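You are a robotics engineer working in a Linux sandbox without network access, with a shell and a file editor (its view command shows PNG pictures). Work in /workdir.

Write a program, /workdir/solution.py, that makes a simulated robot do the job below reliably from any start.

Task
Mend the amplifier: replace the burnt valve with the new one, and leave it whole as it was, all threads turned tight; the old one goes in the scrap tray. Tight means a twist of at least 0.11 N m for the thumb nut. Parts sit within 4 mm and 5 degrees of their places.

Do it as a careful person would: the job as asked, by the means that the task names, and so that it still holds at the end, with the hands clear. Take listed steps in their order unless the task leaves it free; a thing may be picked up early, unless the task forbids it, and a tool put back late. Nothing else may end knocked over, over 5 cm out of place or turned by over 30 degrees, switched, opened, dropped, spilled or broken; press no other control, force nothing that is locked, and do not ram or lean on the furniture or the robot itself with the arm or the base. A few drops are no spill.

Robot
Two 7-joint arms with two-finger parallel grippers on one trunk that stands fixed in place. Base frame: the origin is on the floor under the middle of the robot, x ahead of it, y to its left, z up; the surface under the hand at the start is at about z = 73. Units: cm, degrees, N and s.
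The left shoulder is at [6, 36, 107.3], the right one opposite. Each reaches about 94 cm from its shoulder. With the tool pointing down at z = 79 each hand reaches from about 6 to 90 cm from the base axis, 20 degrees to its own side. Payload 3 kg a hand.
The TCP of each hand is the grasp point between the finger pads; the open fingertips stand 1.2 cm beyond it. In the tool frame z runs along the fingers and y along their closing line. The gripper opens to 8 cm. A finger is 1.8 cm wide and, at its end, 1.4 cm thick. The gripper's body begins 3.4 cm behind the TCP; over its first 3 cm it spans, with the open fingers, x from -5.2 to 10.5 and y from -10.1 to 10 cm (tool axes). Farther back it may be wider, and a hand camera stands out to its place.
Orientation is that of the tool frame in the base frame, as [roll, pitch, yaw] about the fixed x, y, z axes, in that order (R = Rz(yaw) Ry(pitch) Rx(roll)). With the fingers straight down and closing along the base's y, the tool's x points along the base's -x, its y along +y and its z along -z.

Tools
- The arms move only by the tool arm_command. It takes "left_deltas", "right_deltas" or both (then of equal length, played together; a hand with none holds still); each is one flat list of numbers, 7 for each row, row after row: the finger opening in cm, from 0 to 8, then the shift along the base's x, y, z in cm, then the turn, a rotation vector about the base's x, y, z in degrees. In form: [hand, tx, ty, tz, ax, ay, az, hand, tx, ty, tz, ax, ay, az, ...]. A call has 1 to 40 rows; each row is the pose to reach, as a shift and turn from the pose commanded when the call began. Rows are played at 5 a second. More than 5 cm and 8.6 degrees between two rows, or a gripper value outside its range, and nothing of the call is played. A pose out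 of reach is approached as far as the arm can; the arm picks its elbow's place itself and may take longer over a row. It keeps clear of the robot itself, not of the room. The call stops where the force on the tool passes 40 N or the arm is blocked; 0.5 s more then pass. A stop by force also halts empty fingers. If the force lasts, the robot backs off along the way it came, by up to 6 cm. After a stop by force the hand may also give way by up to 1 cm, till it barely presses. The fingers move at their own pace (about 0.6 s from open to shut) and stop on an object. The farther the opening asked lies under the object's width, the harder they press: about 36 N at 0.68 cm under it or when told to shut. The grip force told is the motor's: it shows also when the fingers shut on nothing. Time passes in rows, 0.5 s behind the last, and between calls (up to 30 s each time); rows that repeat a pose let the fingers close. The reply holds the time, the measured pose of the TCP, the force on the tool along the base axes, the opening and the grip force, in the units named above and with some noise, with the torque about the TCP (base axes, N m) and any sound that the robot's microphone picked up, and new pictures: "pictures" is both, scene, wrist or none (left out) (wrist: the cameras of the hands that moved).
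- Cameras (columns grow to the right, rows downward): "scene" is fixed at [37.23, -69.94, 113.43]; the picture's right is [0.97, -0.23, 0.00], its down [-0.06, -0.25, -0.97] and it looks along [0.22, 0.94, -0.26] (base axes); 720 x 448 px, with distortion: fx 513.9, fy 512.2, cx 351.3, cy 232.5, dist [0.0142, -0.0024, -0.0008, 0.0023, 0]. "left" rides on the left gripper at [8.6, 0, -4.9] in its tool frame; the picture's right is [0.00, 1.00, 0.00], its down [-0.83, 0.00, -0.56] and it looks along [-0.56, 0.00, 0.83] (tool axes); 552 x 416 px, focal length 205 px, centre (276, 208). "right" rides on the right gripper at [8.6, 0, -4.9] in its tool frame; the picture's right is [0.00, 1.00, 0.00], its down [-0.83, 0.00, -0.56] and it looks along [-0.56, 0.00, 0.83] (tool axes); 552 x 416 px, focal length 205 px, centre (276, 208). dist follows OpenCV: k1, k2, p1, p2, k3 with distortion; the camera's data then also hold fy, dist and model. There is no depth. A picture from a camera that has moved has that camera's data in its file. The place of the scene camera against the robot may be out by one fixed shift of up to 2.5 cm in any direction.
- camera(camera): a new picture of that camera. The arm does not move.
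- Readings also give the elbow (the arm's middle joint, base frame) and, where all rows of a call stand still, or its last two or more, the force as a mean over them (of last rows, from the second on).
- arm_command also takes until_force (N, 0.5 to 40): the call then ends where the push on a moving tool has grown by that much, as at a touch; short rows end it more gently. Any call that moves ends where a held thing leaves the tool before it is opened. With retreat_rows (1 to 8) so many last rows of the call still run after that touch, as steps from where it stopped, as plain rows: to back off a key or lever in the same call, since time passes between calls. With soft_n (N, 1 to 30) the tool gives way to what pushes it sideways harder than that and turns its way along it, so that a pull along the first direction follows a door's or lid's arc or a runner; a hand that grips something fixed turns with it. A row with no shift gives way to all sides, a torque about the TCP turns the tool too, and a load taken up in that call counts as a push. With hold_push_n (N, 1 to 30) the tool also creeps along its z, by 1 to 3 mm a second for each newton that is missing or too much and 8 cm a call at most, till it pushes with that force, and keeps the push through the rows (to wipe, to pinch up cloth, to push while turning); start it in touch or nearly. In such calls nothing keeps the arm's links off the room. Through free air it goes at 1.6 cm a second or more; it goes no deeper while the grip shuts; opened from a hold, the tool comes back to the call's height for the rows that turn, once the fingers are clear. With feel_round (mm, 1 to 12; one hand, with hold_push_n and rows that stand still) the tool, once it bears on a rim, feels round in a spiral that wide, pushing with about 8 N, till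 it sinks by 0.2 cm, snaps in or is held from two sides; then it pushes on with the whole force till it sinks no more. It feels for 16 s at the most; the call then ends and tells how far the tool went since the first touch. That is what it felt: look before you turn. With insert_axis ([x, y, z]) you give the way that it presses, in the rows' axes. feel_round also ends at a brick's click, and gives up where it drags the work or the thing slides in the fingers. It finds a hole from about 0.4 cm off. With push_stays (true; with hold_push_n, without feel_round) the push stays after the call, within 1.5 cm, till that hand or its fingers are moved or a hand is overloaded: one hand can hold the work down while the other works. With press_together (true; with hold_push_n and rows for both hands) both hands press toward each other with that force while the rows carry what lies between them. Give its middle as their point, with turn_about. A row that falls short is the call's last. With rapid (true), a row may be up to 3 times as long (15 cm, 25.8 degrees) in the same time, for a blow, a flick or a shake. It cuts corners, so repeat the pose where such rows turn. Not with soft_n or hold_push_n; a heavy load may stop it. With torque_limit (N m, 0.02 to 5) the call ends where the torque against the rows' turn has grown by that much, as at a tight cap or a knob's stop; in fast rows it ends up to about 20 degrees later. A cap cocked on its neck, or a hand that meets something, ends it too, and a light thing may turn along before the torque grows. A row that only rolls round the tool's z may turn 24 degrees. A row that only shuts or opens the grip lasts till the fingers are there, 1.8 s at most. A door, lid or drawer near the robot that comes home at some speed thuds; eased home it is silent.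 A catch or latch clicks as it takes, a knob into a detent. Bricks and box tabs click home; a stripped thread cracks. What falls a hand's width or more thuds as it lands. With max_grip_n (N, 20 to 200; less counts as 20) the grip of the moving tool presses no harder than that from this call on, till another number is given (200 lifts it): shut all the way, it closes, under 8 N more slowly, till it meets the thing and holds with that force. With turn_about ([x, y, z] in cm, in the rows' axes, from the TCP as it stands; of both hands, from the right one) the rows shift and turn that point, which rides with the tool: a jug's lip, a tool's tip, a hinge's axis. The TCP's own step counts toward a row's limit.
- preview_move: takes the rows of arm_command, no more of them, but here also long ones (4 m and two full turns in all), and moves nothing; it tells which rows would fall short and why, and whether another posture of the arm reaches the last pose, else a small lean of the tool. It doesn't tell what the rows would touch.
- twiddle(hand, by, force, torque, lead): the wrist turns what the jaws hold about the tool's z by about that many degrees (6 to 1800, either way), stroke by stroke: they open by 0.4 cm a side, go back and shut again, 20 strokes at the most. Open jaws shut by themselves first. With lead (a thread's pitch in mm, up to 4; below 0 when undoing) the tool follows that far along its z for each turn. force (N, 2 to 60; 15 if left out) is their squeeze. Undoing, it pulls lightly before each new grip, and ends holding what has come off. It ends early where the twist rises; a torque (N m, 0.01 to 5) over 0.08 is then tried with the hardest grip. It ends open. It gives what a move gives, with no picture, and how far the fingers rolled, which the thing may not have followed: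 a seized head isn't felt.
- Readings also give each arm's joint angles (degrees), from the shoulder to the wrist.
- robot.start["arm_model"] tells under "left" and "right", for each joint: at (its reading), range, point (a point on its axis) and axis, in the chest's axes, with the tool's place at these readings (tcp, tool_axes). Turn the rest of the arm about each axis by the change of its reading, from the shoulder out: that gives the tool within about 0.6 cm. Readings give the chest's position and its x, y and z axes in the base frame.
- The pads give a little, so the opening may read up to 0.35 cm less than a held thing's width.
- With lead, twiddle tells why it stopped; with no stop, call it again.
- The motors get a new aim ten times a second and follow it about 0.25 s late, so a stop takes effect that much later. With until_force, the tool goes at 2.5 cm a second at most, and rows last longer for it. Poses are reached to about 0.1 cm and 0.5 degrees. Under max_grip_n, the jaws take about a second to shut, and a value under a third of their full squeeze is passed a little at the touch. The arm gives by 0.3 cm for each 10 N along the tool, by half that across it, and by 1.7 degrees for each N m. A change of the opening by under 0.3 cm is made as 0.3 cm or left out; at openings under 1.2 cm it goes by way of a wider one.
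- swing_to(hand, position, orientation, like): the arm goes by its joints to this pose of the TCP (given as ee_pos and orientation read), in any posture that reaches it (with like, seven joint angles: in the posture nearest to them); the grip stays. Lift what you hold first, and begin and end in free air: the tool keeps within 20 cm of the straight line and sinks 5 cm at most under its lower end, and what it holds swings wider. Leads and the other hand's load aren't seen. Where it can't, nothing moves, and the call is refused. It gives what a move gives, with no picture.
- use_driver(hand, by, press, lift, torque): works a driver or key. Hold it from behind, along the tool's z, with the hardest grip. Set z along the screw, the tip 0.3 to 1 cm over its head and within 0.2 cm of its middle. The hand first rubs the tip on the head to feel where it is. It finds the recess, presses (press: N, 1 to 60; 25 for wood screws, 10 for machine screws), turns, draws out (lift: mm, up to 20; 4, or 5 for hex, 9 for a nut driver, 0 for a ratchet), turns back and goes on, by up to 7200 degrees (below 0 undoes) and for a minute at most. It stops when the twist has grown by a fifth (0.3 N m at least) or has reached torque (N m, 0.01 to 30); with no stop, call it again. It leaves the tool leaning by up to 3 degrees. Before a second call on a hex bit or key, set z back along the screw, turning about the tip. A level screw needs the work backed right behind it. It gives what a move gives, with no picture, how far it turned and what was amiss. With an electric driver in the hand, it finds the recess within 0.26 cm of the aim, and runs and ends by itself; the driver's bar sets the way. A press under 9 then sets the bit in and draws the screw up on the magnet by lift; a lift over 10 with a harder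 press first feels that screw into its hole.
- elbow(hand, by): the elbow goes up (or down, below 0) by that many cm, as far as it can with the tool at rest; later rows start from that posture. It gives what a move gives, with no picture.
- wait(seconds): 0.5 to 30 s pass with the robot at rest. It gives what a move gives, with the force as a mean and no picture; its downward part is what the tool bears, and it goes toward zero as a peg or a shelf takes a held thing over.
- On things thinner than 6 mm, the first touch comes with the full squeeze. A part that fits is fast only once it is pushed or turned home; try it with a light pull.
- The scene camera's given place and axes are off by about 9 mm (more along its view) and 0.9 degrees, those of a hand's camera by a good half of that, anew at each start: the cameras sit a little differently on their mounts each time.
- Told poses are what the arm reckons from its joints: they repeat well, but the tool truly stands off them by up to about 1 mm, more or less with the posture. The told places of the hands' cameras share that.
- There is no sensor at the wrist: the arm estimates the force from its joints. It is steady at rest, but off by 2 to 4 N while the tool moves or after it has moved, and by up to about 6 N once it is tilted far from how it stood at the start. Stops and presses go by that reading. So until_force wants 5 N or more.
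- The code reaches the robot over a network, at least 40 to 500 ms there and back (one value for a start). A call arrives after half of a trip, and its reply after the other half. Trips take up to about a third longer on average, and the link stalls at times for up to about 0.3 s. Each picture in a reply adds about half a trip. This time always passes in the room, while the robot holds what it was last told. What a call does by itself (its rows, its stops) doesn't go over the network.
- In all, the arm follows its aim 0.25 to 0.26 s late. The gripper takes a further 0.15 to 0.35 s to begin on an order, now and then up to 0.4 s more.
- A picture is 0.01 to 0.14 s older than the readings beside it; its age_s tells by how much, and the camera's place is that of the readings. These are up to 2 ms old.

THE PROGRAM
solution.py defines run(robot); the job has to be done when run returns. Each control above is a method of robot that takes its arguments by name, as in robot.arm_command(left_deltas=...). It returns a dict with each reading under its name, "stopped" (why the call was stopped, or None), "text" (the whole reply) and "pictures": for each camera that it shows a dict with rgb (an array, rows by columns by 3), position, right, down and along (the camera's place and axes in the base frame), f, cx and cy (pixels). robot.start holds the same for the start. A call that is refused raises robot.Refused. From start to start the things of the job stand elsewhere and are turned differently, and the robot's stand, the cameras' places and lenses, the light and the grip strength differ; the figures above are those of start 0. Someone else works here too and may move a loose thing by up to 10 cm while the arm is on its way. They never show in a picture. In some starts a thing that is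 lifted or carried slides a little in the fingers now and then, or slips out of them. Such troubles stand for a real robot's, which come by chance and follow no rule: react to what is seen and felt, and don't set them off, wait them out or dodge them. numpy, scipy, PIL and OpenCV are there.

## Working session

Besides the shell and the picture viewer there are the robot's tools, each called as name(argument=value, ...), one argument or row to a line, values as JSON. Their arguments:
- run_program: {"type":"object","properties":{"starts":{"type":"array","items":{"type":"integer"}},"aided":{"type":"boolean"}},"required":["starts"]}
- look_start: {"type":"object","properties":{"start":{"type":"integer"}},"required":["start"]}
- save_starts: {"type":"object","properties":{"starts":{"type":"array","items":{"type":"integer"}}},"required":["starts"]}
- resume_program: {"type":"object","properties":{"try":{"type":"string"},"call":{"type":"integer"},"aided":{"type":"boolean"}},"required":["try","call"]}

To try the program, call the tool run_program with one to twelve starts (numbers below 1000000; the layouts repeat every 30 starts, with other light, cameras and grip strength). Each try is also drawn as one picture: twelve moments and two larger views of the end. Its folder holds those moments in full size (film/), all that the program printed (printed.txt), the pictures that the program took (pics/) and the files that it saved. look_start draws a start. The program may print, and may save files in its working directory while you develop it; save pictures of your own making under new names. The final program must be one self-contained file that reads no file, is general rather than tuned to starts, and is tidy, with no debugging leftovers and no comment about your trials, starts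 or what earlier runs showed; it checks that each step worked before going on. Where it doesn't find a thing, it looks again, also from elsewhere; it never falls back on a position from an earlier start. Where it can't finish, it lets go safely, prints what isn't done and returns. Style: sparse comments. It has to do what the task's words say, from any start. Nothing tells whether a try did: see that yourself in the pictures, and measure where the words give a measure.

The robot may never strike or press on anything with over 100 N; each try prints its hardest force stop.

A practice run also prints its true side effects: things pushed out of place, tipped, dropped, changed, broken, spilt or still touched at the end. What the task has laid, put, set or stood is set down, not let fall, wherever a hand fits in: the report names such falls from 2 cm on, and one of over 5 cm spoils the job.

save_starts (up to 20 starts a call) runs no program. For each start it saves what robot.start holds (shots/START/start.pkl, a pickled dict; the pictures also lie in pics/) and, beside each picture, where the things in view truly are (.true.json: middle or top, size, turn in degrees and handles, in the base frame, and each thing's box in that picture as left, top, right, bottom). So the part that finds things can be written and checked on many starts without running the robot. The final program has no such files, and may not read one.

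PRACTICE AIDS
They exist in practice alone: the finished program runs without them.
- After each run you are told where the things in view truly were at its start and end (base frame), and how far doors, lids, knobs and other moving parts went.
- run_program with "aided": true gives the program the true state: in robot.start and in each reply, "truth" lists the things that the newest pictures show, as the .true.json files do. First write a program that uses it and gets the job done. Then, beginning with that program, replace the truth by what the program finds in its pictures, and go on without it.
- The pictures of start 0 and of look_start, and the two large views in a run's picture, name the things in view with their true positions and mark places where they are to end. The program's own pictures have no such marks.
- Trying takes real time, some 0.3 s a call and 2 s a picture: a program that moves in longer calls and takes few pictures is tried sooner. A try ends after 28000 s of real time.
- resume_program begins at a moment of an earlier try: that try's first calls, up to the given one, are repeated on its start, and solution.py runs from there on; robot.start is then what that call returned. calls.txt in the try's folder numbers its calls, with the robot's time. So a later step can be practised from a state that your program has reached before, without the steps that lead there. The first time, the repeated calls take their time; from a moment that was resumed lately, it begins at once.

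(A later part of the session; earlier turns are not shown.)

```bash
cd /workdir && sed -n 1,330p src/job.py
```

```text
# The job

TRIES, BACK = 7, 19
LOOKOUTS = ((-14, -10), (-14, 14), (4, -24), (4, 24), (-10, -42), (-10, 44), (16, -10), (16, 12), (-28, -16), (-28, 16),
            (14, -36), (14, 38))
MEETING = np.array([45, 0, 102.0])
BASE_GRIP, SIDEWAYS = MEETING - 4.4 * UP, spin(X, 90) @ upright(90)
PROBES = np.vstack([np.zeros(3), circle(0.25, 0, n=4), circle(0.5, 0, n=8)])


class Job:
    def __init__(self, robot):
        self.robot = robot
        self.left, self.right = Arm(robot, "left"), Arm(robot, "right")
        self.nuts = [Part("thumb nut", ANY_NUT, NUT_BODY, self.left if y > 0 else self.right, (x, y, 0, PLATE),
                          (-13.8 + x, 2.55 * y), sure=0.85) for x, y, _ in sorted(STUDS, key=lambda stud: -stud[1])]
        self.cage = Part("valve cage", CAGE, CAGE_BODY, self.left, (0, 0, -90, 79.2), (-1, 29), (-90,))
        self.damper = Part("valve damper", DAMPER, DAMPER_BODY, self.left, (0, -1.7, -90, 86.5), (-14, 32), (0, -90))
        self.burnt = Part("burnt valve", BURNT, VALVE_BODY, self.right, parking=(-17, -14))
        self.valve = Part("new valve", VALVE, VALVE_BODY, self.right, parking=(-17, -14))
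        self.tray = Part("scrap tray", TRAY, None, self.right, parking=(6, -20))
        self.burnt.fitted, self.socket, self.decoys = True, None, []

    def steps(self):
        return [("find the amplifier with the left hand", self.calibrate, self.left),
                ("find the amplifier with the right hand", self.calibrate, self.right),
                *[("take a thumb nut off", self.take_off, nut) for nut in self.nuts[::-1]],
                ("take the cage off", self.take_off, self.cage),
                ("take the damper off", self.take_off, self.damper),
                ("put the burnt valve in the scrap tray", self.scrap, self.burnt),
                ("plug the new valve in", self.plug_in, self.valve),
                ("put the damper back", self.put_back, self.damper),
                ("put the cage back", self.put_back, self.cage),
                *[("turn a thumb nut tight", self.screw_on, nut) for nut in self.nuts]]

    def attempt(self, step, *what):
        for tried in range(TRIES):
            try:
                if tried:
                    self.settle()
                step(*what)
                return True
            except (Setback, self.robot.Refused) as trouble:
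                print(f"Setback: {trouble}")
        return False

    def settle(self):
        """Let things come to rest, and get both hands empty and clear."""
        reply = self.robot.wait(seconds=3)
        for arm in (self.left, self.right):
            arm.read(reply, anew=True)
            if not arm.load:
                arm.release(min(8.0, max(arm.opening, arm.gap + 1.0)))
                arm.rise()
        for arm in (self.right, self.left):
            if arm.load:
                self.put_aside(arm)

    def finish(self):
        self.settle()
        self.left.rest()
        self.right.rest()

    def other(self, arm):
        return self.right if arm is self.left else self.left

    def use(self, arm):
        self.other(arm).rest()
        return arm

    # Finding things

    def rough_amp(self, arm):
        for y in (9, -8, 26):
            self.use(arm).travel(np.array([52, y, 110.0]), upright(0), 8.0)
            place, alike = search(arm.look(), WHOLE_AMP, [62, 5, 0], 35, 0.8, np.arange(-24, 25, 4.0))
            if alike > 0.65:
                return place
        raise Setback("the amplifier is not to be seen")

    def calibrate(self, arm):
        """Work out the amplifier's place and the camera's mounting from the nuts, seen from several sides."""
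        amp = self.rough_amp(arm)
        middle = amp.at(0, 6 * arm.sign, 98)
        poses = [(amp.at(-14, y * arm.sign, 106), upright(0)) for y in (26, 10)]
        sights = []
        for pos, rot in poses + [(middle, arm.facing(middle, roll)) for roll in (95, 20, -55, -130)]:
            self.use(arm).travel(pos, rot, 8.0)
            view = arm.look()
            sights += [(view, stud, pixel) for stud in STUDS
                       if (pixel := nut_pixel(view, amp.at(*stud[:2], 90.2))) is not None]

        def misses(n):
            out = [0.6 * (n[:6] - arm.mount), [5 * (n[9] - 90.2)]]
            for view, stud, pixel in sights:
                view.remount(n[:6])
                out.append(view.project(Place(n[6:8], n[8]).at(*stud[:2], n[9])) - pixel)
            return np.concatenate(out)

        solved = least_squares(misses, [*arm.mount, *amp.xy, amp.yaw, 90.2], loss="soft_l1", f_scale=0.4)
        if len(sights) < 9 or np.median(np.abs(solved.fun[7:])) > 0.5:
            raise Setback("the thumb nuts were not seen well enough")
        arm.mount, arm.amp = solved.x[:6], Place(solved.x[6:8], solved.x[8])

    def check_amp(self, arm):
        """Look whether the amplifier has moved, and follow it; gives the view."""
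        amp = arm.amp
        self.use(arm).travel(amp.at(0, 0, 97), upright(amp.yaw), 8.0)
        view = arm.look()
        marks = stud_marks(self.nuts, self.cage.fitted)
        place, alike = search(view, marks, amp.at(), 1.0, 0.15, amp.yaw + np.arange(-3, 3.1))
        if alike < 0.45:
            rough, _ = search(view, CAGED_AMP if self.cage.fitted else OPEN_AMP, amp.at(), 13, 0.6,
                              amp.yaw + np.arange(-45, 46, 3.0))
            place, alike = search(view, marks, rough.at(), 2.0, 0.15, rough.yaw + np.arange(-6, 6.1))
        if alike < 0.35:
            raise Setback("the amplifier's studs are not to be seen")
        if differ(amp.pose(), place.pose(), 0.3, 1.5):
            for each in (self.left, self.right):
                each.amp = Place.of(place.pose() @ inv(amp.pose()) @ each.amp.pose())
            return self.check_amp(arm)
        return view

    def blocks(self, arm, part):
        """The tall things that the hand has to clear while it handles a part."""
        amp = arm.amp
        blocks = [Block(amp, (-5.7, 10.8), (-12.6, 12.6), CHASSIS), Block(amp, (-7.5, -5), (-12.6, 12.6), 77.6),
                  Block(amp, (-4, 4), (-10, 10), PLATE), Block(amp, (4, 10), (-9.5, 9.5), 87)]
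        blocks += [Block(Place(amp.at(*nut.seat[:2])), (-half, half), (-half, half), 90.2)
                   for nut in self.nuts for half in [1.0 if nut.fitted else 0.3]]
        if self.cage.fitted:
            blocks.append(Block(amp, (-0.6, 0.6), (-4.5, 4.5), 91.9))
        elif part is not self.cage and self.cage.berth:
            blocks.append(Block(self.cage.berth, (-10, 10), (-4, 4), 85.7))
        return blocks

    def surroundings(self, arm, view, part, but=()):
        """The blocks and all else that a view shows on the bench; what stands at its back may be tall."""
        return self.blocks(arm, part) + [Clutter(view, but),
                                         TallClutter(view, but, lambda cells: arm.amp.local(cells)[:, 0] > BACK)]

    def spot(self, arm, view, part, centre, radius):
        """The best sighting of a part on any of the surfaces it may rest on, or None."""
        others = [arm.amp.at(*nut.seat[:2], 89.8) if nut.fitted else nut.near for nut in self.nuts if nut is not part]
        studs = carry(arm.amp.pose(), around(STUDS, grid([0], [0], range(80, 91))))

        def on(floor):
            def allowed(centres):
                x, y, _ = arm.amp.local(centres).T
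                on_plate, on_amp = (abs(x) < 4) & (abs(y) < 10), (abs(x - 2.55) < 8.3) & (abs(y) < 12.6)
                ok = {BENCH: ~on_amp, CHASSIS: on_amp & ~(on_plate & self.cage.fitted)}.get(floor, on_plate)
                if part not in self.nuts:
                    return ok & (x < BACK + 2)
                ok &= (x < BACK) | (view.shows("bench", centres[:, None] + circle(2, 0, n=8)).mean(1) > 0.45)
                return (ok & ~view.in_line(centres, others + self.decoys, 1.6)
                        & ~view.in_line(centres, studs if floor < PLATE else (), 0.8))
            return allowed

        floors = [BENCH] + [CHASSIS] * (part in self.nuts) + ([part.seat[3]] if part.seat else [])
        sightings = (part.spot(view, centre, radius, floor, on(floor)) for floor in floors)
        return max(filter(None, sightings), key=SHARE, default=None)

    def close_in(self, part, place):
        """Look at a place and follow a sighting till it lies below; gives the arm, its view and the sighting."""
        for _ in range(3):
            arm = part.arm if part is self.tray else min(
                (part.arm, self.other(part.arm)), key=lambda arm: max(arm.strain(place, arm.facing(place, -30)), 0.35))
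            self.use(arm).hover(place, 105 if part is self.cage else 97)
            view = arm.look()
            seen = self.spot(arm, view, part, place, 2.5)
            if not seen or seen.share < part.sure:
                seen = max(filter(None, (seen, self.spot(arm, view, part, place, 24))), key=SHARE, default=None)
            if not seen:
                break
            if apart(seen.pos, place) < 6:
                return arm, view, seen
            place = seen.pos
        return None

    def find(self, part):
        """Look round till a part is seen for sure, or else take the best of the doubtful sightings."""
        amp, doubtful = part.arm.amp, []
        first = amp.at(*part.seat[:2]) if part.fitted else amp.at(*part.parking) if part.near is None else part.near
        for place in [first] + sorted((amp.at(*xy) for xy in LOOKOUTS), key=lambda place: apart(place, first)):
            found = self.close_in(part, place)
            if found and found[2].share >= part.sure:
                break
            doubtful += [found[2]] if found else []
        else:
            found = doubtful and self.close_in(part, max(doubtful, key=SHARE).pos)
        if not found:
            self.decoys = []
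            raise Setback(f"the {part.name} is not to be found")
        part.near, part.yaw = found[2].pos, found[2].place.yaw
        return found

    # Picking up and laying down

    def inspect(self, arm, view, rough, obstacles):
        """Look at a nut from two more sides to tell which way up it rests."""
        def above(grasp):
            return frame(8 * UP) @ rough.hand_pose(grasp)

        self.decoys.append(rough.pos)
        views, sides = [view], arm.ranked(NUT.grasps, above, obstacles)
        second = next(side for side in sides if differ(side.pose, sides[0].pose, 3, 55))
        for side in (second, sides[0]):
            pose = above(side)
            while clearance(obstacles, carry(pose, hand(side.opening))) < 0.2:
                pose = frame(UP) @ pose
            arm.travel(*split(pose), side.opening)
            views.append(arm.look())
        seen = resting_nut(views, triangulate(views, rough))
        if seen.share < 0.5:
            raise Setback("what looked like a thumb nut is not one, or has moved")
        self.decoys.pop()
        return seen

    def plan_grasp(self, part, arm, view, seen):
        """The best grasp that there is room and reach for, and the sighting that it belongs to."""
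        obstacles = []
        if seen.floor == BENCH or part in self.nuts:
            tray = TRAY.spot(view, seen.pos, 14)
            obstacles = self.surroundings(arm, view, part, [carry(seen.pose, part.body)])
            obstacles += tray_walls(tray.place) if tray else []
        if part in self.nuts:
            seen = self.inspect(arm, view, seen, obstacles)
        for grasp in arm.ranked(seen.look.grasps, seen.hand_pose, obstacles, part.tried)[:12]:
            pose = seen.hand_pose(grasp)
            if clearance(obstacles, carry(pose, hand(grasp.opening))) > -0.3 and arm.reaches(*split(pose)):
                part.tried.append(pose)
                return seen, grasp
        raise Setback(f"the {part.name} lies where no hand gets at it")

    def pick(self, part, found, aside=False):
        """Take a part that has been found; tells whether its own arm now holds it the way it is fitted."""
        arm = found[0]
        seen, grasp = self.plan_grasp(part, *found)
        load, ready = Load(part, seen.look, grasp), arm is part.arm and grasp.handy and not aside
        berth = (seen.place if seen.floor == BENCH else part.berth) if ready else self.free_place(arm, load, seen)
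        pos, rot = split(seen.hand_pose(grasp))
        back = 3.5 * (UP if rot[2, 2] < -0.96 else -rot[:, 2])
        self.use(arm).travel(pos + back + 3.5 * UP, rot, grasp.opening)
        if closer := seen.again(arm.look()):
            pos, rot = split(closer.hand_pose(grasp))
            arm.go(pos + back, rot, 2.0)
        if not closer or not closer.again(arm.look()):
            raise Setback(f"the {part.name} is no longer where it was seen")
        arm.trim()
        arm.reach(pos - level(pos + back, arm.aim[2]))
        arm.grip(load)
        part.fitted, part.berth, part.tried = False, berth, []
        arm.go(arm.aim + 2.5 * UP, step=0.7)
        return ready

    def fetch(self, part):
        """Get a part into its own arm's fingers the way it is fitted, laying it out anew where that is needed."""
        for _ in range(TRIES):
            found = self.find(part)
            if self.pick(part, found):
                return found[0]
            self.put_aside(found[0])
        raise Setback(f"the {part.name} could not be laid out for a good grasp")

    def convey(self, arm, pos, rot):
        """Carry the load to a pose, no higher than the things on the way demand."""
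        self.use(arm)
        rows = [(None, arm.aim, arm.aim_rot)] + arm.path(pos, rot, 2.0)
        swept = np.vstack([carry(frame(level(at, 0), turn), arm.body()) for _, at, turn in rows])
        blocks = self.blocks(arm, arm.load.part) + [
            Block(arm.amp, (-200, 200), (-200, 200), 76.3 if apart(pos, arm.aim) < 30 else 82),
            Block(arm.amp, (BACK + 3, 200), (-200, 200), 95)]
        over = max(pos[2], arm.aim[2], *(block.top + 0.8 - swept[near, 2].min() for block in blocks
                                         if (near := block.distance(swept * [1, 1, 0]) < 1.0).any()))
        for goal, turn in ((level(arm.aim, over), arm.aim_rot), (level(pos, over), rot), (pos, rot)):
            if differ(frame(goal, turn), frame(arm.aim, arm.aim_rot), 0.05, 0.2):
                arm.go(goal, turn)

    def via_side(self, arm, rot):
        """Take a nut up or down beside the amplifier, where it would fall far from the bench's edges."""
        self.convey(arm, arm.amp.at(1, 22.5 * arm.sign, 78.8), rot)

    def check_hold(self, arm):
        """Look whether the load has slid in the fingers, and follow it; tells whether it has."""
        load = arm.load
        seen = load.look.held(arm.look(), arm.pose @ load.pose)
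        slid = seen is not None and differ(seen, arm.pose @ load.pose, *load.look.slack)
        if slid:
            load.pose = inv(arm.pose) @ seen
        return slid

    def free_place(self, arm, load, seen=None):
        """The bare stretch of bench nearest to a part's parking place where the hand can lay it."""
        part = load.part
        for xy in (part.parking, *LOOKOUTS[:4]):
            wish = arm.amp.at(*xy, BENCH)
            self.use(arm).hover(wish)
            obstacles = self.surroundings(arm, arm.look(), part, [carry(seen.pose, part.body)] if seen else ())
            span = np.arange(-15, 15.1, 1.5)
            options = [(0.05 * apart(centre, wish) + 0.02 * k, Place(centre, yaw))
                       for centre in wish + grid(span, span, [0]) for k, yaw in enumerate(part.yaws)
                       if centre[0] > 39 and apart(centre, part.arm.shoulder) < 72]
            best = None
            for cost, place in sorted(options, key=lambda option: option[0]):
                if best and cost > best[0]:
                    break
                pose = load.laid_at(place)
                pos, rot = load.hand_for(pose)
                cost += arm.strain(pos, rot) + part.arm.strain(place.at(), upright(place.yaw))
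                footprint = carry(pose, part.body) * [1, 1, 0] + BENCH * UP
                if (cost < (best or [1.8])[0] and clearance(obstacles, footprint) > 2.8
                        and clearance(obstacles, carry(frame(pos, rot), HAND)) > 0.6 and arm.reaches(pos, rot)):
                    best = cost, place
            if best:
                return best[1]
        raise Setback(f"there is no room to lay the {part.name} down")

    def put_aside(self, arm):
        part = arm.load.part
        if arm is self.left and arm.load.look is STANDING_VALVE:
            arm = self.pass_to_right()
        load = arm.load
        part.berth = berth = part.berth or self.free_place(arm, load)
        pos, rot = load.hand_for(load.laid_at(berth))
        if part in self.nuts and arm.aim[2] > PLATE:
            self.via_side(arm, arm.aim_rot)
        self.convey(arm, pos + 4.5 * UP, rot)
        touched = arm.touch(pos[2] - 0.8, step=0.4)
```

```bash
cd /workdir && sed -n 330,620p src/job.py
```

```text
        touched = arm.touch(pos[2] - 0.8, step=0.4)
        if touched is not None and touched > pos[2] + 1.2:
            part.berth = Place(berth.xy + [-2, 3], berth.yaw) if part is self.cage else None
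            raise Setback(f"the {part.name} met something on its way down")
        arm.release(load.grasp.opening)
        part.near, part.yaw = berth.at(z=BENCH + 1), berth.yaw
        arm.go(arm.aim + 4 * UP, step=1.2)

    # Stripping and rebuilding

    def take_off(self, part):
        arm = part.arm
        if part.fitted and part in self.nuts:
            part.berth = self.free_place(arm, Load(part, NUT))
            self.unscrew(part)
        else:
            if part.fitted:
                self.check_amp(arm)
            found = arm, _, seen = self.find(part)
            if part in self.nuts and seen.floor == BENCH and seen.share >= part.sure:
                return
            self.pick(part, found, aside=True)
        self.put_aside(arm)

    def unscrew(self, nut):
        arm, load = nut.arm, Load(nut, NUT)
        self.check_amp(arm)
        axis = arm.amp.at(*nut.seat[:2])
        arm.travel(level(axis, ABOVE), arm.stroke_start(1, axis), 2.8)
        if not NUT.spot(arm.look(), axis, 0.7, PLATE):
            nut.fitted, nut.near = False, axis
            raise Setback("a thumb nut is not on its stud")
        arm.go(level(axis, 92), step=1.5)
        arm.trim()
        arm.reach_down(90.3)
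        arm.strokes(11, 1, axis)
        arm.release(2.8)
        arm.go(arm.aim, upright(nut.berth.yaw))
        arm.grip(load)
        if arm.touch(arm.aim[2] + 1.5, 8.0, 0.3) is not None:
            arm.release(2.8)
            raise Setback("a thumb nut is still on its thread")
        nut.fitted = False

    def put_back(self, part):
        """Lower the damper or the cage on to its seat, probing round where it stands on something."""
        if not part.fitted:
            self.check_amp(part.arm)
        arm = self.fetch(part)
        x, y, yaw, floor = part.seat
        home = Sighting(arm.load.look, Place(arm.amp.at(x, y), arm.amp.yaw + yaw), floor, 1)
        pos, rot = arm.load.hand_for(home.pose)
        self.convey(arm, level(pos, 91 + pos[2] - floor), rot)
        self.check_hold(arm)
        pos, rot = arm.load.hand_for(home.pose)
        arm.go(level(pos, arm.aim[2]), rot)
        arm.trim()
        for offset in PROBES:
            arm.go(level(pos + offset, arm.aim[2]))
            touched = arm.touch(pos[2] - 0.7, step=0.4)
            if touched is None or touched < pos[2] + 0.3:
                break
            arm.go(level(arm.aim, touched + 0.7))
        if touched is None or touched > pos[2] + 0.3:
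            raise Setback(f"the {part.name} did not find its seat")
        arm.release(arm.load.grasp.opening)
        part.fitted, part.yaw = True, home.place.yaw
        arm.go(arm.aim + 7 * UP, step=1.5)
        seen = home.again(arm.look())
        if not seen or differ(seen.pose, home.pose, 0.35, 3.5):
            raise Setback(f"the {part.name} does not sit in its place")

    def screw_on(self, nut):
        arm = nut.arm
        self.check_amp(arm)
        axis = arm.amp.at(*nut.seat[:2])
        if nut.fitted:
            arm.travel(level(axis, 92), arm.stroke_start(-1, axis), 2.8)
            arm.reach_down(90.72)
        else:
            self.set_on_stud(self.fetch(nut), axis)
        arm.strokes(11, -1, axis)
        arm.release(2.8)
        arm.go(level(axis, 90.3), arm.facing(axis, -15))
        reply = arm.read(self.robot.twiddle(hand=arm.side, by=400, force=60, torque=0.17, lead=0.8), anew=True)
        arm.release(2.8)
        arm.go(level(axis, 92.4), step=1.5)
        arm.release(0.0)
        touched = arm.touch(90.9, step=0.2)
        arm.rise()
        if touched is None or touched < 91.25:
            nut.fitted = False
            raise Setback("a thumb nut is not on its stud")
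        if touched > 91.65:
            self.take_off(nut)
            raise Setback("a thumb nut has not run down its stud")
        if "stopped:" not in reply["text"].partition("fingers rolled")[2]:
            raise Setback("a thumb nut does not feel tight")

    def set_on_stud(self, arm, axis):
        nut = arm.load.part
        rot = arm.aim_rot if arm.strain(axis, arm.aim_rot) < 0.3 else arm.facing(axis, -30)
        if arm.aim[2] < PLATE:
            self.via_side(arm, rot)
        self.convey(arm, level(axis, 92.3), rot)
        if self.check_hold(arm):
            raise Setback("a thumb nut has slid in the fingers")
        arm.trim()
        touched = arm.touch(90.45, step=0.15)
        if touched is not None and touched > 91.05:
            arm.play([(arm.opening, arm.aim, arm.aim_rot)] * 3, hold_push_n=8, feel_round=5)
            touched = arm.pos[2]
        if touched is None or touched > 91.05:
            raise Setback("a thumb nut did not find its stud")
        arm.release(2.8)
        nut.fitted, nut.near = True, level(axis, PLATE + 1)
        arm.go(level(axis, 90.72))
        arm.go(arm.aim, arm.stroke_start(-1, axis))

    # The valves

    def pass_to_right(self):
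        """Hand a valve from the left hand, which holds it from above, to the right, which takes its base."""
        top, side = self.left, self.right
        part = top.load.part
        self.use(top).travel(MEETING, upright(0))
        side.opening = 5.0
        side.go(BASE_GRIP - 12 * Y, SIDEWAYS)
        try:
            side.go(BASE_GRIP - 5 * Y, step=2.0)
            if side.move(BASE_GRIP, step=0.5, until_force=8):
                raise Setback(f"the right hand met the {part.name} too early")
            side.grip(Load(part, part.look))
            top.peel_off()
            top.go(MEETING + 7 * UP, step=1.5)
            top.rest()
        finally:
            self.part_hands()
        return side

    def pass_to_left(self):
        top, side = self.left, self.right
        side.travel(BASE_GRIP - 12 * Y, upright(90))
        side.go(BASE_GRIP - 6 * Y, SIDEWAYS)
        side.go(BASE_GRIP)
        try:
            top.travel(MEETING + 7 * UP, upright(0), 4.6)
            top.go(MEETING + 3.8 * UP)
            top.reach_down(MEETING[2])
            top.grip(Load(side.load.part, STANDING_VALVE))
            side.release(4.6)
        finally:
            if not top.load:
                top.go(MEETING + 7 * UP, step=1.5)
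                top.rest()
            self.part_hands()
        side.rest()

    def part_hands(self):
        self.right.go(BASE_GRIP - 9 * Y, step=1.5)
        self.right.go(BASE_GRIP - 28 * Y, upright(90))

    def unplug(self, burnt):
        arm = self.left
        view = self.check_amp(arm)
        caps = {y: view.sample(view.rgb.mean(2), view.project(arm.amp.at(0, y, 87.5) + VALVE_CAP)) for y in SOCKETS}
        milky = [y for y, cap in caps.items() if np.ptp(np.percentile(cap, (10, 90))) < 0.3 * np.median(cap)]
        if self.socket is None:
            if len(milky) != 1:
                raise Setback("the burnt valve cannot be told from the sound one")
            self.socket = milky[0]
        arm.travel(arm.amp.at(0, self.socket, 90), upright(arm.amp.yaw - 90), 4.4)
        arm.trim()
        arm.reach_down(85.55)
        arm.grip(Load(burnt, STANDING_VALVE))
        if arm.move(level(arm.aim, 88), step=0.3):
            arm.release(4.4)
            raise Setback("the burnt valve does not come out")
        burnt.fitted = False
        arm.rise()

    def scrap(self, burnt):
        if burnt.fitted:
            self.unplug(burnt)
            self.pass_to_right()
        elif self.scrapped():
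            return
        else:
            self.fetch(burnt)
        arm, _, tray = self.find(self.tray)
        obstacles, opening = tray_walls(tray.place) + self.blocks(arm, burnt), arm.load.grasp.width + 0.8

        def laid(way):
            flip, skew, roll, dx, dy, lift = way
            return tray.place.pose(75 + lift) @ frame([dx, dy, 0], spin(UP, flip + skew) @ spin(X, roll) @ LYING)

        def merit(way):
            pos, rot = arm.load.hand_for(laid(way))
            room = clearance(obstacles, carry(frame(pos, rot), hand(opening)))
            return min(room, 0.6) - np.abs(way) @ [0, 0.004, 0.008, 0.05, 0.02, 0.2] - arm.strain(pos, rot)

        pose = laid(max(product((0, 180), (0, -10, 10), (0, -10, 10), (0, -1, 1), (0, -0.5, 0.5), (0, 0.6, 1.2)), key=merit))
        pos, rot = arm.load.hand_for(pose)
        arm.travel(pos + 4.5 * UP, rot)
        if not tray.again(arm.look().cut_off(carry(arm.pose @ arm.load.pose, burnt.body))):
            raise Setback("the scrap tray is no longer where it was seen")
        touched = arm.touch(pos[2] - 0.3, step=0.3)
        if touched is not None and touched > pos[2] + 1.0:
            raise Setback("the burnt valve met the tray's rim")
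        arm.release(opening)
        burnt.near = pose[:3, 3]
        arm.go(pos + 5 * UP, step=1.2)
        if not self.scrapped():
            raise Setback("the burnt valve is not seen in the tray")

    def scrapped(self):
        _, view, tray = self.find(self.tray)
        yaws = tray.place.yaw + np.add.outer((0, 180), np.arange(-40, 41, 10)).ravel()
        return search(view, BURNT.marks[:2], level(tray.pos, 75), 2, 0.5, yaws)[1] > 0.68

    def plug_in(self, valve):
        arm = self.left
        self.check_amp(arm)
        axis, rot = arm.amp.at(0, self.socket), upright(arm.amp.yaw - 90)
        if not valve.fitted:
            self.fetch(valve)
            self.pass_to_left()
            arm.travel(level(axis, 89), rot)
            arm.trim()
            self.find_socket(arm, axis)
            arm.release(4.4)
            valve.fitted = True
            arm.go(level(axis, arm.aim[2]))
        else:
            arm.travel(level(axis, 90), rot, 4.4)
        arm.reach_down(85.7)
        try:
            arm.grip(Load(valve, STANDING_VALVE))
        except Setback:
            valve.fitted, valve.near = False, axis
            raise
        self.press_home(arm, axis)

    def press_home(self, arm, axis):
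        """Push the held valve down till it snaps in, let go, and feel where its top stands."""
        load, arm.load, arm.sounds = arm.load, None, ""
        for force in (25, 36):
            if "snap" not in arm.sounds:
                arm.move(level(arm.aim, 83.7), step=0.15, until_force=force)
                arm.go(level(arm.aim, 85.6))
        arm.peel_off()
        arm.go(level(axis, 91), step=1.5)
        arm.release(0.0)
        if arm.gap > 2:
            arm.load, load.part.fitted = load, False
            raise Setback("the new valve came out again with the fingers")
        top = arm.touch(88.2, step=0.2)
        if top is not None and "snap" not in arm.sounds.rpartition("pop")[2]:
            arm.move(level(axis, 87), step=0.15, until_force=36)
        arm.go(level(axis, 91))
        if top is None or top > 89 and "snap" not in arm.sounds.rpartition("pop")[2]:
            raise Setback("the new valve has not snapped home")

    def find_socket(self, arm, axis):
        """Probe with the held valve till its spigot drops into the socket."""
        heights = []
        for offset in PROBES:
            arm.go(level(axis + offset, arm.aim[2]))
            heights.append(arm.touch(85.0))
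            if heights[-1] is None:
                raise Setback("the new valve did not meet its socket")
            if heights[-1] < max(86.2, max(heights) - 0.6):
                return
            arm.go(level(arm.aim, heights[-1] + 1.4))
            if heights[-1] > heights[0] + 0.6:
                arm.go(level(axis, arm.aim[2]))
                arm.touch(85.0)
                return
        raise Setback("the new valve did not find its socket")


def run(robot):
    job = Job(robot)
    steps = job.steps()
    while steps and job.attempt(*steps[0][1:]):
        del steps[0]
    clear = job.attempt(job.finish)
    undone = [name for name, *_ in steps] + ["get the hands empty and clear"] * (not clear)
    print("Not done: " + "; ".join(undone) if undone else "The amplifier is mended.")
```

```bash
cd /workdir && cat src/dev.py inj.py e11.py rs.py ev.py lg.py
```

```text
# ---- development logging ----
import json, time, traceback, builtins, pickle, sys
LOG = open('log.txt', 'w'); META = open('meta.jsonl', 'w')
class D: t = 0.0; n = 0; truth = []; calls = 0; job = None; pv = 0; step = -1
def log(*a): builtins.print(f'{D.t:6.0f} c{D.calls}', *a, file=LOG, flush=True)
def print(*a): log('PRINT', *a); builtins.print(f'{D.t:.0f}', *a)
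def r1(x, k=2): return np.round(np.array(x, float), k).tolist()
def tru(name, p):
    name = {'new valve': 'valve'}.get(name, name)
    T = [t for t in D.truth if t['name'] == name and 'centre' in t]
    return min(T, key=lambda t: norm(np.array(t['centre']) - p)) if T else None
class Spy:
    def __init__(s, robot):
        s.r = robot; s.start = dict(robot.start); s.Refused = robot.Refused
        if 'STATES' in globals():
            P = dict(rgb=np.zeros((8, 8, 3), np.uint8), position=np.zeros(3), right=X, down=Y, along=UP); s.start['pictures'] = dict(left=P, right=P)
    def __getattr__(s, name):
        def call(**k):
            D.calls += 1
            try: r = getattr(s.r, name)(**k)
            except s.Refused as e: log('REFUSED', name, str(e)[:200]); raise
            D.t = r.get('time_s', D.t)
            side = k.get('hand') or ('left' if 'left_deltas' in k else 'right')
            heard = [l for l in r['text'].split('\n') if l.startswith('heard')]
            if heard: log('  ', heard)
            if r.get('stopped'): log('   stop', side, r.get(side + '_ee_pos'), r['stopped'][r['stopped'].find(':') + 2:][:70].replace('the force on the tool changed by as much as was asked; the commanded p', 'touch'))
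            if name == 'twiddle': log('   twiddle', r['text'][r['text'].find('fingers rolled'):].replace('\n', '; ')[:150], r[side + '_ee_pos'])
            if name == 'preview_move' and (D.pv < 2 or 'every row' not in r['text']): D.pv += 1; log('   preview', r['text'][:400].replace('\n', '; '), sorted(r) if D.pv == 1 else '')
            if name in ('swing_to',): log('   ', name, k)
            if name == 'camera':
                D.n += 1; D.truth = r.get('truth', [])
                A = getattr(D.job, k['camera'], None)
                if A:
                    f = sys._getframe(1); tag = []
                    while f and len(tag) < 3:
                        if f.f_code.co_name not in ('look', 'w', 'call'): tag.append(f.f_code.co_name)
                        f = f.f_back
                    builtins.print(json.dumps(dict(n=D.n, call=D.calls, tag='<'.join(tag), side=A.side, pos=A.pos.tolist(), rot=A.rot.tolist(), gap=A.gap, mount=A.mount.tolist(),
                        amp=A.amp and [*A.amp.xy, A.amp.yaw], load=A.load and A.load.part.name, lpose=A.load and A.load.pose.tolist(), fitted=[p.fitted for p in D.job.nuts + [D.job.cage]], truth=D.truth)), file=META, flush=True)
            return r
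        return call
def wrap_fn(cls, name, after=None, before=None):
    old = getattr(cls, name)
    def w(self, *a, **k):
        try: before and before(self, *a, **k)
        except Exception as e: log('LOGBUG', name, repr(e))
        out = old(self, *a, **k)
        try: after and after(self, out, *a, **k)
        except Exception as e: log('LOGBUG', name, repr(e))
        return out
    setattr(cls, name, w)
def lname(look): return next((k for k, v in globals().items() if v is look), '?')
def said(name, seen):
    if not seen: return 'none'
    t = tru(name, seen.pos)
    s = f'{lname(seen.look)} {r1(seen.pos)} yaw {seen.place.yaw:.1f} share {seen.share:.2f}'
    return s + (f" | err {r1(seen.pos[:2] - t['centre'][:2])} z {t['centre'][2]} yaw {t['yaw']} tilt {t['tilt']}" if t else '')
NAMES = dict(CAGE='valve cage', DAMPER='valve damper', TRAY='scrap tray', VALVE='valve', BURNT='burnt valve')
def parts(j): return j.nuts + [j.cage, j.damper, j.burnt, j.valve, j.tray]
def pl(p): return p and [*map(float, p.xy), p.yaw]
def state(j):
    S = dict(call=D.calls, t=D.t, step=D.step, socket=j.socket, arms=[[A.mount.tolist(), pl(A.amp), A.opening] for A in (j.left, j.right)],
             parts=[[p.fitted, None if p.near is None else list(map(float, p.near)), pl(p.berth), float(p.yaw)] for p in parts(j)])
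    with open('state.jsonl', 'a') as f: f.write(json.dumps(S) + '\n')
def restore(j, S):
    P = lambda x: x and Place(x, x[2])
    j.socket = S['socket']; D.step = S['step'] - 1
    for A, (m, a, o) in zip((j.left, j.right), S['arms']): A.mount, A.amp, A.opening = np.array(m), P(a), o
    for p, (f, n, b, y) in zip(parts(j), S['parts']): p.fitted, p.near, p.berth, p.yaw = f, n and np.array(n), P(b), y
    steps = j.steps()[S['step']:]; j.steps = lambda: steps
def at_step(j, step, *w):
    D.step += 1; log('STEP', D.step, *[getattr(x, 'name', getattr(x, 'side', '')) for x in w]); state(j)
wrap_fn(Job, 'attempt', before=at_step)
wrap_fn(Job, 'settle', after=lambda j, o: state(j))
wrap_fn(Job, 'calibrate', after=lambda j, o, A: log('  mount', r1(A.mount), 'amp', r1([*A.amp.xy, A.amp.yaw]), (tru('valve cage', 0) or {}).get('centre')))
wrap_fn(Job, 'find', after=lambda j, o, p: log(f'  #{D.n} find', o[0].side, said(p.name, o[2])))
wrap_fn(Job, 'inspect', after=lambda j, o, *a: log(f'  #{D.n} inspect', [L is o.look for L in RESTING_NUTS].index(True), said('thumb nut', o)))
wrap_fn(Job, 'free_place', after=lambda j, o, A, l, *a: log(f'  #{D.n} berth', r1(o.xy, 1), o.yaw))
wrap_fn(Sighting, 'again', after=lambda s, o, v: log(f'  #{D.n} again', said(NAMES.get(lname(s.look), 'thumb nut'), o)))
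def after_hold(j, o, A):
    l = A.load
    if not l or not l.look.slack: return
    t = tru(l.part.name, A.pos)
    ang = lambda P: round(float(np.degrees(np.arctan2(P[0, 2], -P[2, 2]))), 1)
    log(f'  #{D.n} hold', 'SLID' if o else '', 'pose', r1(l.pose[:3, 3]), ang(l.pose), 'now', D.held is not None and (r1((inv(A.pose) @ D.held)[:3, 3]), ang(inv(A.pose) @ D.held)),
        *(['| true', r1(A.rot.T @ (t['centre'] - A.pos)), 'tilt', t['tilt']] if t else []))
wrap_fn(CageLook, 'held', after=lambda s, o, v, p: setattr(D, 'held', o))
wrap_fn(Look, 'held', after=lambda s, o, v, p: setattr(D, 'held', o))
wrap_fn(Job, 'check_hold', after=after_hold)
def after_move(A, o, *a, **k):
    if not o and differ(A.pose, frame(A.aim, A.aim_rot), 0.3, 1.2): log('   resid', A.side, r1(A.pos - A.aim), r1(Rotation.from_matrix(A.rot @ A.aim_rot.T).as_rotvec(degrees=True), 1), r1(A.aim, 0), 'q7', A.roll)
wrap_fn(Arm, 'move', after=after_move)
wrap_fn(Arm, 'touch', after=lambda A, o, *a, **k: o is None and sys._getframe(2).f_code.co_name not in ('unscrew',) and log('   no touch', r1(A.pos)))
wrap_fn(Arm, 'release', before=lambda A, o: sys._getframe(2).f_code.co_name == 'grip' and log('  bad grip', A.gap))
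wrap_fn(Arm, 'grip', after=lambda A, o, l: log('  grip', A.side, l.part.name, A.gap, r1(A.pos), 'handy' if l.grasp.handy else (r1(l.grasp.pose[:3, 3], 1), 'z', r1(A.rot[:, 2]), 'turn', round(np.degrees(Rotation.from_matrix(l.grasp.turn).magnitude())))))
_search = search
def search(view, marks, *a, **k):
    out = _search(view, marks, *a, **k)
    f = sys._getframe(1).f_code.co_name
    if f in ('check_amp', 'rough_amp'): log(f'  #{D.n}', f, r1(out[0].xy - a[0][:2]), round(out[0].yaw, 1), 'alike', round(out[1], 2))
    return out
_run = run
def run(robot):
    init = Job.__init__
    def new(self, r):
        D.job = self; init(self, r)
        if 'STATES' in globals():
            S = STATES[min(STATES, key=lambda t: abs(t - r.start['time_s']))]; D.calls = S['call']; D.t = r.start['time_s']; restore(self, S)
    Job.__init__ = new
    try: (globals().get('experiment') or _run)(Spy(robot))
    except Exception: log(traceback.format_exc()); builtins.print(traceback.format_exc()[-150:])
    log('END', 'cpu', round(time.process_time()))

# ---- practice only: drop injection ----
class I: plan = {}; gone = 0.0; at = None; rng = np.random.default_rng(); last = None
def arm_drop(A, o, load):
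    todo = I.plan.get(load.part.name)
    I.gone, I.at = 0.0, None
    if todo and todo[0][0](A):
        I.at = I.rng.uniform(*todo[0][1]); log('  ARMED', load.part.name, round(I.at, 1))
wrap_fn(Arm, 'grip', after=arm_drop)
_play = Arm.play
def play(A, poses, **k):
    if A.load and I.at is not None:
        p = A.aim
        for i, (_, q, _r) in enumerate(poses):
            I.gone += norm(q - p); p = q
            if I.gone > I.at:
                load, A.load, I.at = A.load, None, None; I.plan[load.part.name].pop(0)
                wide = load.grasp.width + 2.5
                rest = (poses[i:] + [poses[-1]] * 3)[:3]
                _play(A, poses[:i] + [(wide, q, r) for _, q, r in rest])
                load.part.near, load.part.astray, I.last = A.pos, True, load.part
                log('  DROPPED', load.part.name, r1(A.pos, 1), 'local', r1(A.amp.local(A.pos), 1))
                raise Setback(f"the {load.part.name} slipped out of the fingers")
    return _play(A, poses, **k)
Arm.play = play
exec_ = None
def survey(job, arm, place):
    for roll in (80, -20, -120):
        rot = arm.facing(place, roll)
        job.use(arm).travel(level(place, 105 if I.last is job.cage else 99) + 3 * rot[:, 0], rot, 8.0)
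        arm.look()
class Done(Exception): pass
def experiment(robot):
    job = Job(robot)
    high = lambda A: A.side == 'left' and A.pos[2] > 85.4 and norm(A.amp.local(A.pos)[:2]) < 8
    kind = I.rng.choice(3, p=[0.45, 0.3, 0.25])
    I.plan = [{'valve cage': [(high, (11, 33))] * 4}, {'valve damper': [(high, (3, 20))] * 3, 'burnt valve': [(high, (3, 16))]},
              {'burnt valve': [(high, (3, 16))] * 2}][kind]
    settle = job.settle
    def after():
        settle()
        part, I.last2 = I.last, None
        if part:
            arm = job.left
            job.use(arm).hover(part.near, 106); arm.look()
            t = tru(part.name, part.near); log('  LANDED', t and {k: t[k] for k in t if k != 'size'}, t and r1(arm.amp.local(np.array(t['centre'])), 1))
            survey(job, arm, np.array(t['centre']) if t else part.near); I.last = None
            if not t or part is job.burnt or t['tilt'] > 5 or t['foot_top_z'][0] > 73.3 and abs(t['foot_top_z'][0] - part.seat[3]) > 0.4: raise Done
    job.settle = after
    try:
        for s in job.steps()[:9]:
            if not job.attempt(*s[1:]): break
    except Done: pass
# python3 rs.py RUN:CALL [RUN:CALL ...] [extra.py] -> builds dev solution resuming from the logged state(s); picked by sim time
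import sys,json,os,re
out={}; extra=''
for a in sys.argv[1:]:
    if a.endswith('.py'): extra=open(a).read(); continue
    run,call=a.split(':')
    S=[s for s in map(json.loads,open(f'runs/{run}/state.jsonl')) if s['call']==int(call)][-1]
    t=S.get('t') or float([l for l in open(f'runs/{run}/log.txt') if f' c{call} STEP' in l][0].split()[0])
    out[t]=S
open('v/state.py','w').write('\nSTATES = '+repr(out)+'\n'+extra)
os.system('./b.sh dev v/state.py')
import runpy,sys,time
from data import *
from mont import mont
G={}
exec(''.join(open(f'src/{f}.py').read() for f in ('core','room','see','things','arm','job')),G)
globals().update({k:v for k,v in G.items() if not k.startswith('__')})
def tr(m,name): return [t for t in m['truth'] if t['name']==name]
def view_of(m):
    P=pic(m); mt=np.array(m['mount']) if 'mount' in m else np.load(f"{m['run']}/mount_{m['side']}.npy")
    if norm(mt[:3])<4: mt=mt+np.r_[camera_axes(P)@(np.array(P['position'])-m['pos']),0,0,0]
    return View(P,np.array(m['pos']),mt)
def draw(view,parts,centre,w=60,size=280,col=(0,0,255)):
    u=view.project(np.array(centre,float)); s=size/w
    im=cv2.warpAffine(view.picture['rgb'][...,::-1],np.array([[s,0,size/2-s*u[0]],[0,s,size/2-s*u[1]]]),(size,size),flags=cv2.INTER_CUBIC)
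    for p in parts:
        h=cv2.convexHull(np.float32((view.project(p)-u)*s+size/2)); cv2.polylines(im,[np.int32(h*16)],True,col,1,cv2.LINE_AA,4)
    return im
# python3 lg.py RUN -> notable lines of each start's log
import sys,glob,re
for d in sorted(glob.glob(f'runs/{sys.argv[1]}_start*'),key=lambda d:int(d.split('start')[1])):
    L=open(d+'/log.txt').read().splitlines(); print('==',d[5:])
    step=''
    for l in L:
        if 'STEP' in l: step=l.split('STEP')[1].split()[0]
        k=any(w in l for w in ('PRINT','SLID','REFUSED','Traceback','Error','crack','bad grip','LOGBUG','swing_to','END','thud')) and 'preview' not in l or ('inspect' in l and 'inspect 0' not in l) or ('stop' in l and 'touch' not in l and 'twist' not in l and 'sank' not in l and 'left the' not in l and 'preview' not in l)
        if k: print(f'[{step}]',re.sub(r'\s+',' ',l)[:170])
```

```bash
cd /workdir && cat data.py sub.py && for s in 25 28; do echo == $s; grep -n "" runs/030_start$s/log.txt | tail -42 | cut -c1-220; done
```

```text
import json,glob,numpy as np,cv2,os
def load(run):
    metas=[json.loads(l) for l in open(f'{run}/meta.jsonl')]
    files=[f for f in sorted(glob.glob(f'{run}/pics/*.png'),key=lambda f:int(os.path.basename(f).split('_')[0])) if not os.path.basename(f).startswith('000') and 'scene' not in f]
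    for m,f in zip(metas,files):
        assert m['side'] in f,(m,f)
        m['file']=f; m['run']=run
    return metas
def pic(m):
    P=json.load(open(m['file'].replace('.png','.json'))); P['rgb']=cv2.imread(m['file'])[...,::-1].copy(); return P
def show(run,ns,out='v/a.png',cols=3,scale=1.0):
    from mont import mont
    M={m['n']:m for m in load(run)}
    mont([M[n]['file'] for n in ns],out,cols,scale,[f"{n} {M[n]['tag']}" for n in ns])
if __name__=='__main__':
    import sys
    show('runs/'+sys.argv[1],[int(x) for x in sys.argv[4:]],cols=int(sys.argv[2]),scale=float(sys.argv[3]))
def sub(path, a, b, count=1):
    s=open('/workdir/src/'+path).read()
    assert a in s, (path, a)
    open('/workdir/src/'+path,'w').write(s.replace(a,b,count))
== 25
26:   345 c131 STEP 5 thumb nut
27:   347 c135   #25 berth [42.0, 26.4] -45.0
28:   350 c137   #26 check_amp [0.0, -0.04] 0.2 alike 0.79
29:   428 c155   grip left thumb nut 1.85 [55.85, 12.69, 90.87] handy
30:   442 c162    stop left [42.04, 26.32, 74.43] touch
31:   445 c164 STEP 6 valve cage
32:   450 c167   #28 check_amp [0.02, -0.08] 0.0 alike 0.81
33:   451 c169   #29 find left CAGE [58.62, 3.88, 88.9] yaw -90.1 share 0.95 | err [0.02, -0.12] z 85.5 yaw -90.0 tilt 0
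34:   454 c173   #30 berth [69.7, 35.9] -90.0
35:   458 c175   #31 again CAGE [58.64, 3.93, 88.9] yaw -90.0 share 0.80 | err [0.04, -0.07] z 85.5 yaw -90.0 tilt 0
36:   460 c177   #32 again CAGE [58.66, 3.93, 88.9] yaw -90.0 share 0.69 | err [0.06, -0.07] z 85.5 yaw -90.0 tilt 0
37:   464 c179   grip left valve cage 0.94 [58.67, 3.95, 91.4] handy
38:   477 c184    stop left [69.69, 35.97, 85.19] touch
39:   480 c186 STEP 7 valve damper
40:   484 c189   #33 check_amp [-0.04, -0.02] 0.3 alike 0.73
41:   486 c191   #34 find left DAMPER [58.63, 2.24, 88.0] yaw -89.8 share 0.92 | err [0.03, -0.06] z 87.3 yaw -90.0 tilt 0
42:   489 c195   #35 berth [44.7, 35.9] 0.0
43:   494 c198   #36 again DAMPER [58.63, 1.81, 88.0] yaw -90.1 share 0.77 | err [0.03, -0.49] z 87.3 yaw -90.0 tilt 0
44:   496 c200   #37 again none
45:   496 c200 PRINT Setback: the valve damper is no longer where it was seen
46:   506 c206   #38 check_amp [-0.06, -0.02] 0.1 alike 0.72
47:   508 c208   #39 find left DAMPER [58.63, 2.25, 88.0] yaw -90.0 share 0.91 | err [0.03, -0.05] z 87.3 yaw -90.0 tilt 0
48:   511 c212   #40 berth [44.7, 35.9] 0.0
49:   516 c215   #41 again DAMPER [58.61, 2.23, 88.0] yaw -90.0 share 0.96 | err [0.01, -0.07] z 87.3 yaw -90.0 tilt 0
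50:   517 c217   #42 again none
51:   517 c217 PRINT Setback: the valve damper is no longer where it was seen
52:   528 c223   #43 check_amp [-0.04, 0.0] -0.0 alike 0.73
53:   529 c225   #44 find left DAMPER [58.6, 2.22, 88.0] yaw -89.9 share 0.95 | err [0.0, -0.08] z 87.3 yaw -90.0 tilt 0
54:   533 c229   #45 berth [44.7, 35.9] 0.0
55:   537 c232   #46 again DAMPER [58.63, 2.21, 88.0] yaw -90.1 share 0.98 | err [0.03, -0.09] z 87.3 yaw -90.0 tilt 0
56:   539 c234   #47 again DAMPER [58.61, 2.22, 88.0] yaw -90.1 share 0.94 | err [0.01, -0.08] z 87.3 yaw -90.0 tilt 0
57:   544 c237   grip left valve damper 3.96 [58.56, 4.23, 87.83] ([-2.0, 0.0, 1.4], 'z', [0.0, -0.0, -1.0], 'turn', 0)
58:   556 c242    stop left [42.71, 35.94, 74.29] touch
59:   559 c244 STEP 8 burnt valve
60:   564 c247   #48 check_amp [-0.08, -0.02] -0.0 alike 0.75
61:   574 c252   grip left burnt valve 2.9 [58.61, -0.6, 85.54] ([0.0, 0.0, 6.6], 'z', [0.0, -0.0, -1.0], 'turn', 0)
62:   574 c252   ARMED burnt valve 4.2
63:   577 c253    ['heard: pop']
64:   578 c254   DROPPED burnt valve [58.6, -0.6, 93.6] local [-0.0, -4.6, 93.6]
65:   578 c254 PRINT Setback: the burnt valve slipped out of the fingers
66:   588 c260   LANDED {'name': 'burnt valve', 'centre': [58.6, -0.6, 83.4], 'yaw': -90.0, 'tilt': 0, 'foot_top_z': [79.0, 87.7]} [-0.0, -4.5, 83.4]
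67:   598 c266 END cpu 4
== 28
20:   259 c104   #21 berth [47.6, 31.5] -45.0
21:   262 c106   #22 check_amp [-0.11, -0.1] 0.9 alike 0.76
22:   343 c125   grip left thumb nut 1.86 [61.44, 17.83, 90.76] handy
23:   357 c132    stop left [47.58, 31.44, 74.37] touch
24:   360 c134 STEP 5 thumb nut
25:   365 c139   #24 berth [42.0, 31.4] -45.0
26:   368 c141   #25 check_amp [0.06, 0.0] 0.0 alike 0.76
27:   449 c159   grip left thumb nut 1.86 [55.85, 17.77, 90.81] handy
28:   464 c166    stop left [42.02, 31.43, 74.41] touch
29:   467 c168 STEP 6 valve cage
30:   472 c171   #27 check_amp [0.02, -0.04] 0.2 alike 0.76
31:   474 c173   #28 find left CAGE [58.63, 9.02, 88.9] yaw -89.9 share 0.97 | err [0.03, 0.02] z 85.5 yaw -90.0 tilt 0
32:   477 c177   #29 berth [57.6, 38.1] -90.0
33:   481 c179   #30 again CAGE [58.66, 9.0, 88.9] yaw -89.8 share 0.95 | err [0.06, 0.0] z 85.5 yaw -90.0 tilt 0
34:   482 c181   #31 again CAGE [58.64, 9.04, 88.9] yaw -89.8 share 0.81 | err [0.04, 0.04] z 85.5 yaw -90.0 tilt 0
35:   487 c183   grip left valve cage 0.93 [58.69, 8.99, 91.39] handy
36:   500 c188    stop left [57.64, 38.08, 85.11] touch
37:   503 c190 STEP 7 valve damper
38:   508 c193   #32 check_amp [-0.09, 0.0] 0.0 alike 0.72
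39:   510 c195   #33 find left DAMPER [58.57, 7.35, 88.0] yaw -89.7 share 0.94 | err [-0.03, 0.05] z 87.3 yaw -90.0 tilt 0
40:   513 c199   #34 berth [44.6, 41.0] 0.0
41:   518 c202   #35 again DAMPER [58.62, 7.38, 88.0] yaw -89.8 share 0.93 | err [0.02, 0.08] z 87.3 yaw -90.0 tilt 0
42:   520 c204   #36 again DAMPER [58.64, 7.39, 88.0] yaw -89.8 share 0.97 | err [0.04, 0.09] z 87.3 yaw -90.0 tilt 0
43:   525 c206   grip left valve damper 3.94 [58.55, 7.31, 87.91] handy
44:   525 c206   ARMED valve damper 4.8
45:   529 c209    ['heard: thud']
46:   529 c209   DROPPED valve damper [55.8, 14.1, 92.4] local [-2.9, 5.1, 92.4]
47:   529 c209 PRINT Setback: the valve damper slipped out of the fingers
48:   540 c215   LANDED {'name': 'valve damper', 'centre': [46.8, 0.6, 73.7], 'yaw': -76.0, 'tilt': 0, 'foot_top_z': [73.0, 74.5]} [-11.9, -8.4, 73.7]
49:   561 c227   #43 find left DAMPER [46.81, 0.6, 74.5] yaw -76.1 share 1.00 | err [0.01, -0.0] z 73.7 yaw -76.0 tilt 0
50:   561 c227 PRINT Setback: the valve damper lies where no hand gets at it
51:   568 c232   #44 find left DAMPER [46.79, 0.61, 74.5] yaw -76.0 share 1.00 | err [-0.01, 0.01] z 73.7 yaw -76.0 tilt 0
52:   568 c232 PRINT Setback: the valve damper lies where no hand gets at it
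53:   576 c237   #45 find left DAMPER [46.78, 0.61, 74.5] yaw -76.0 share 1.00 | err [-0.02, 0.01] z 73.7 yaw -76.0 tilt 0
54:   576 c237 PRINT Setback: the valve damper lies where no hand gets at it
55:   584 c242   #46 find left DAMPER [46.79, 0.61, 74.5] yaw -76.0 share 1.00 | err [-0.01, 0.01] z 73.7 yaw -76.0 tilt 0
56:   584 c242 PRINT Setback: the valve damper lies where no hand gets at it
57:   591 c247   #47 find left DAMPER [46.78, 0.61, 74.5] yaw -75.9 share 1.00 | err [-0.02, 0.01] z 73.7 yaw -76.0 tilt 0
58:   591 c247 PRINT Setback: the valve damper lies where no hand gets at it
59:   599 c252   #48 find left DAMPER [46.8, 0.6, 74.5] yaw -76.0 share 1.00 | err [-0.0, -0.0] z 73.7 yaw -76.0 tilt 0
60:   599 c252 PRINT Setback: the valve damper lies where no hand gets at it
61:   599 c252 END cpu 5
```

```bash
cd /workdir && python3 data.py 030_start25 3 1 34 36 37 41 42 47 && cp v/a.png v/b.png && python3 data.py 030_start28 2 1 39 43
```

```text
(no output)
```

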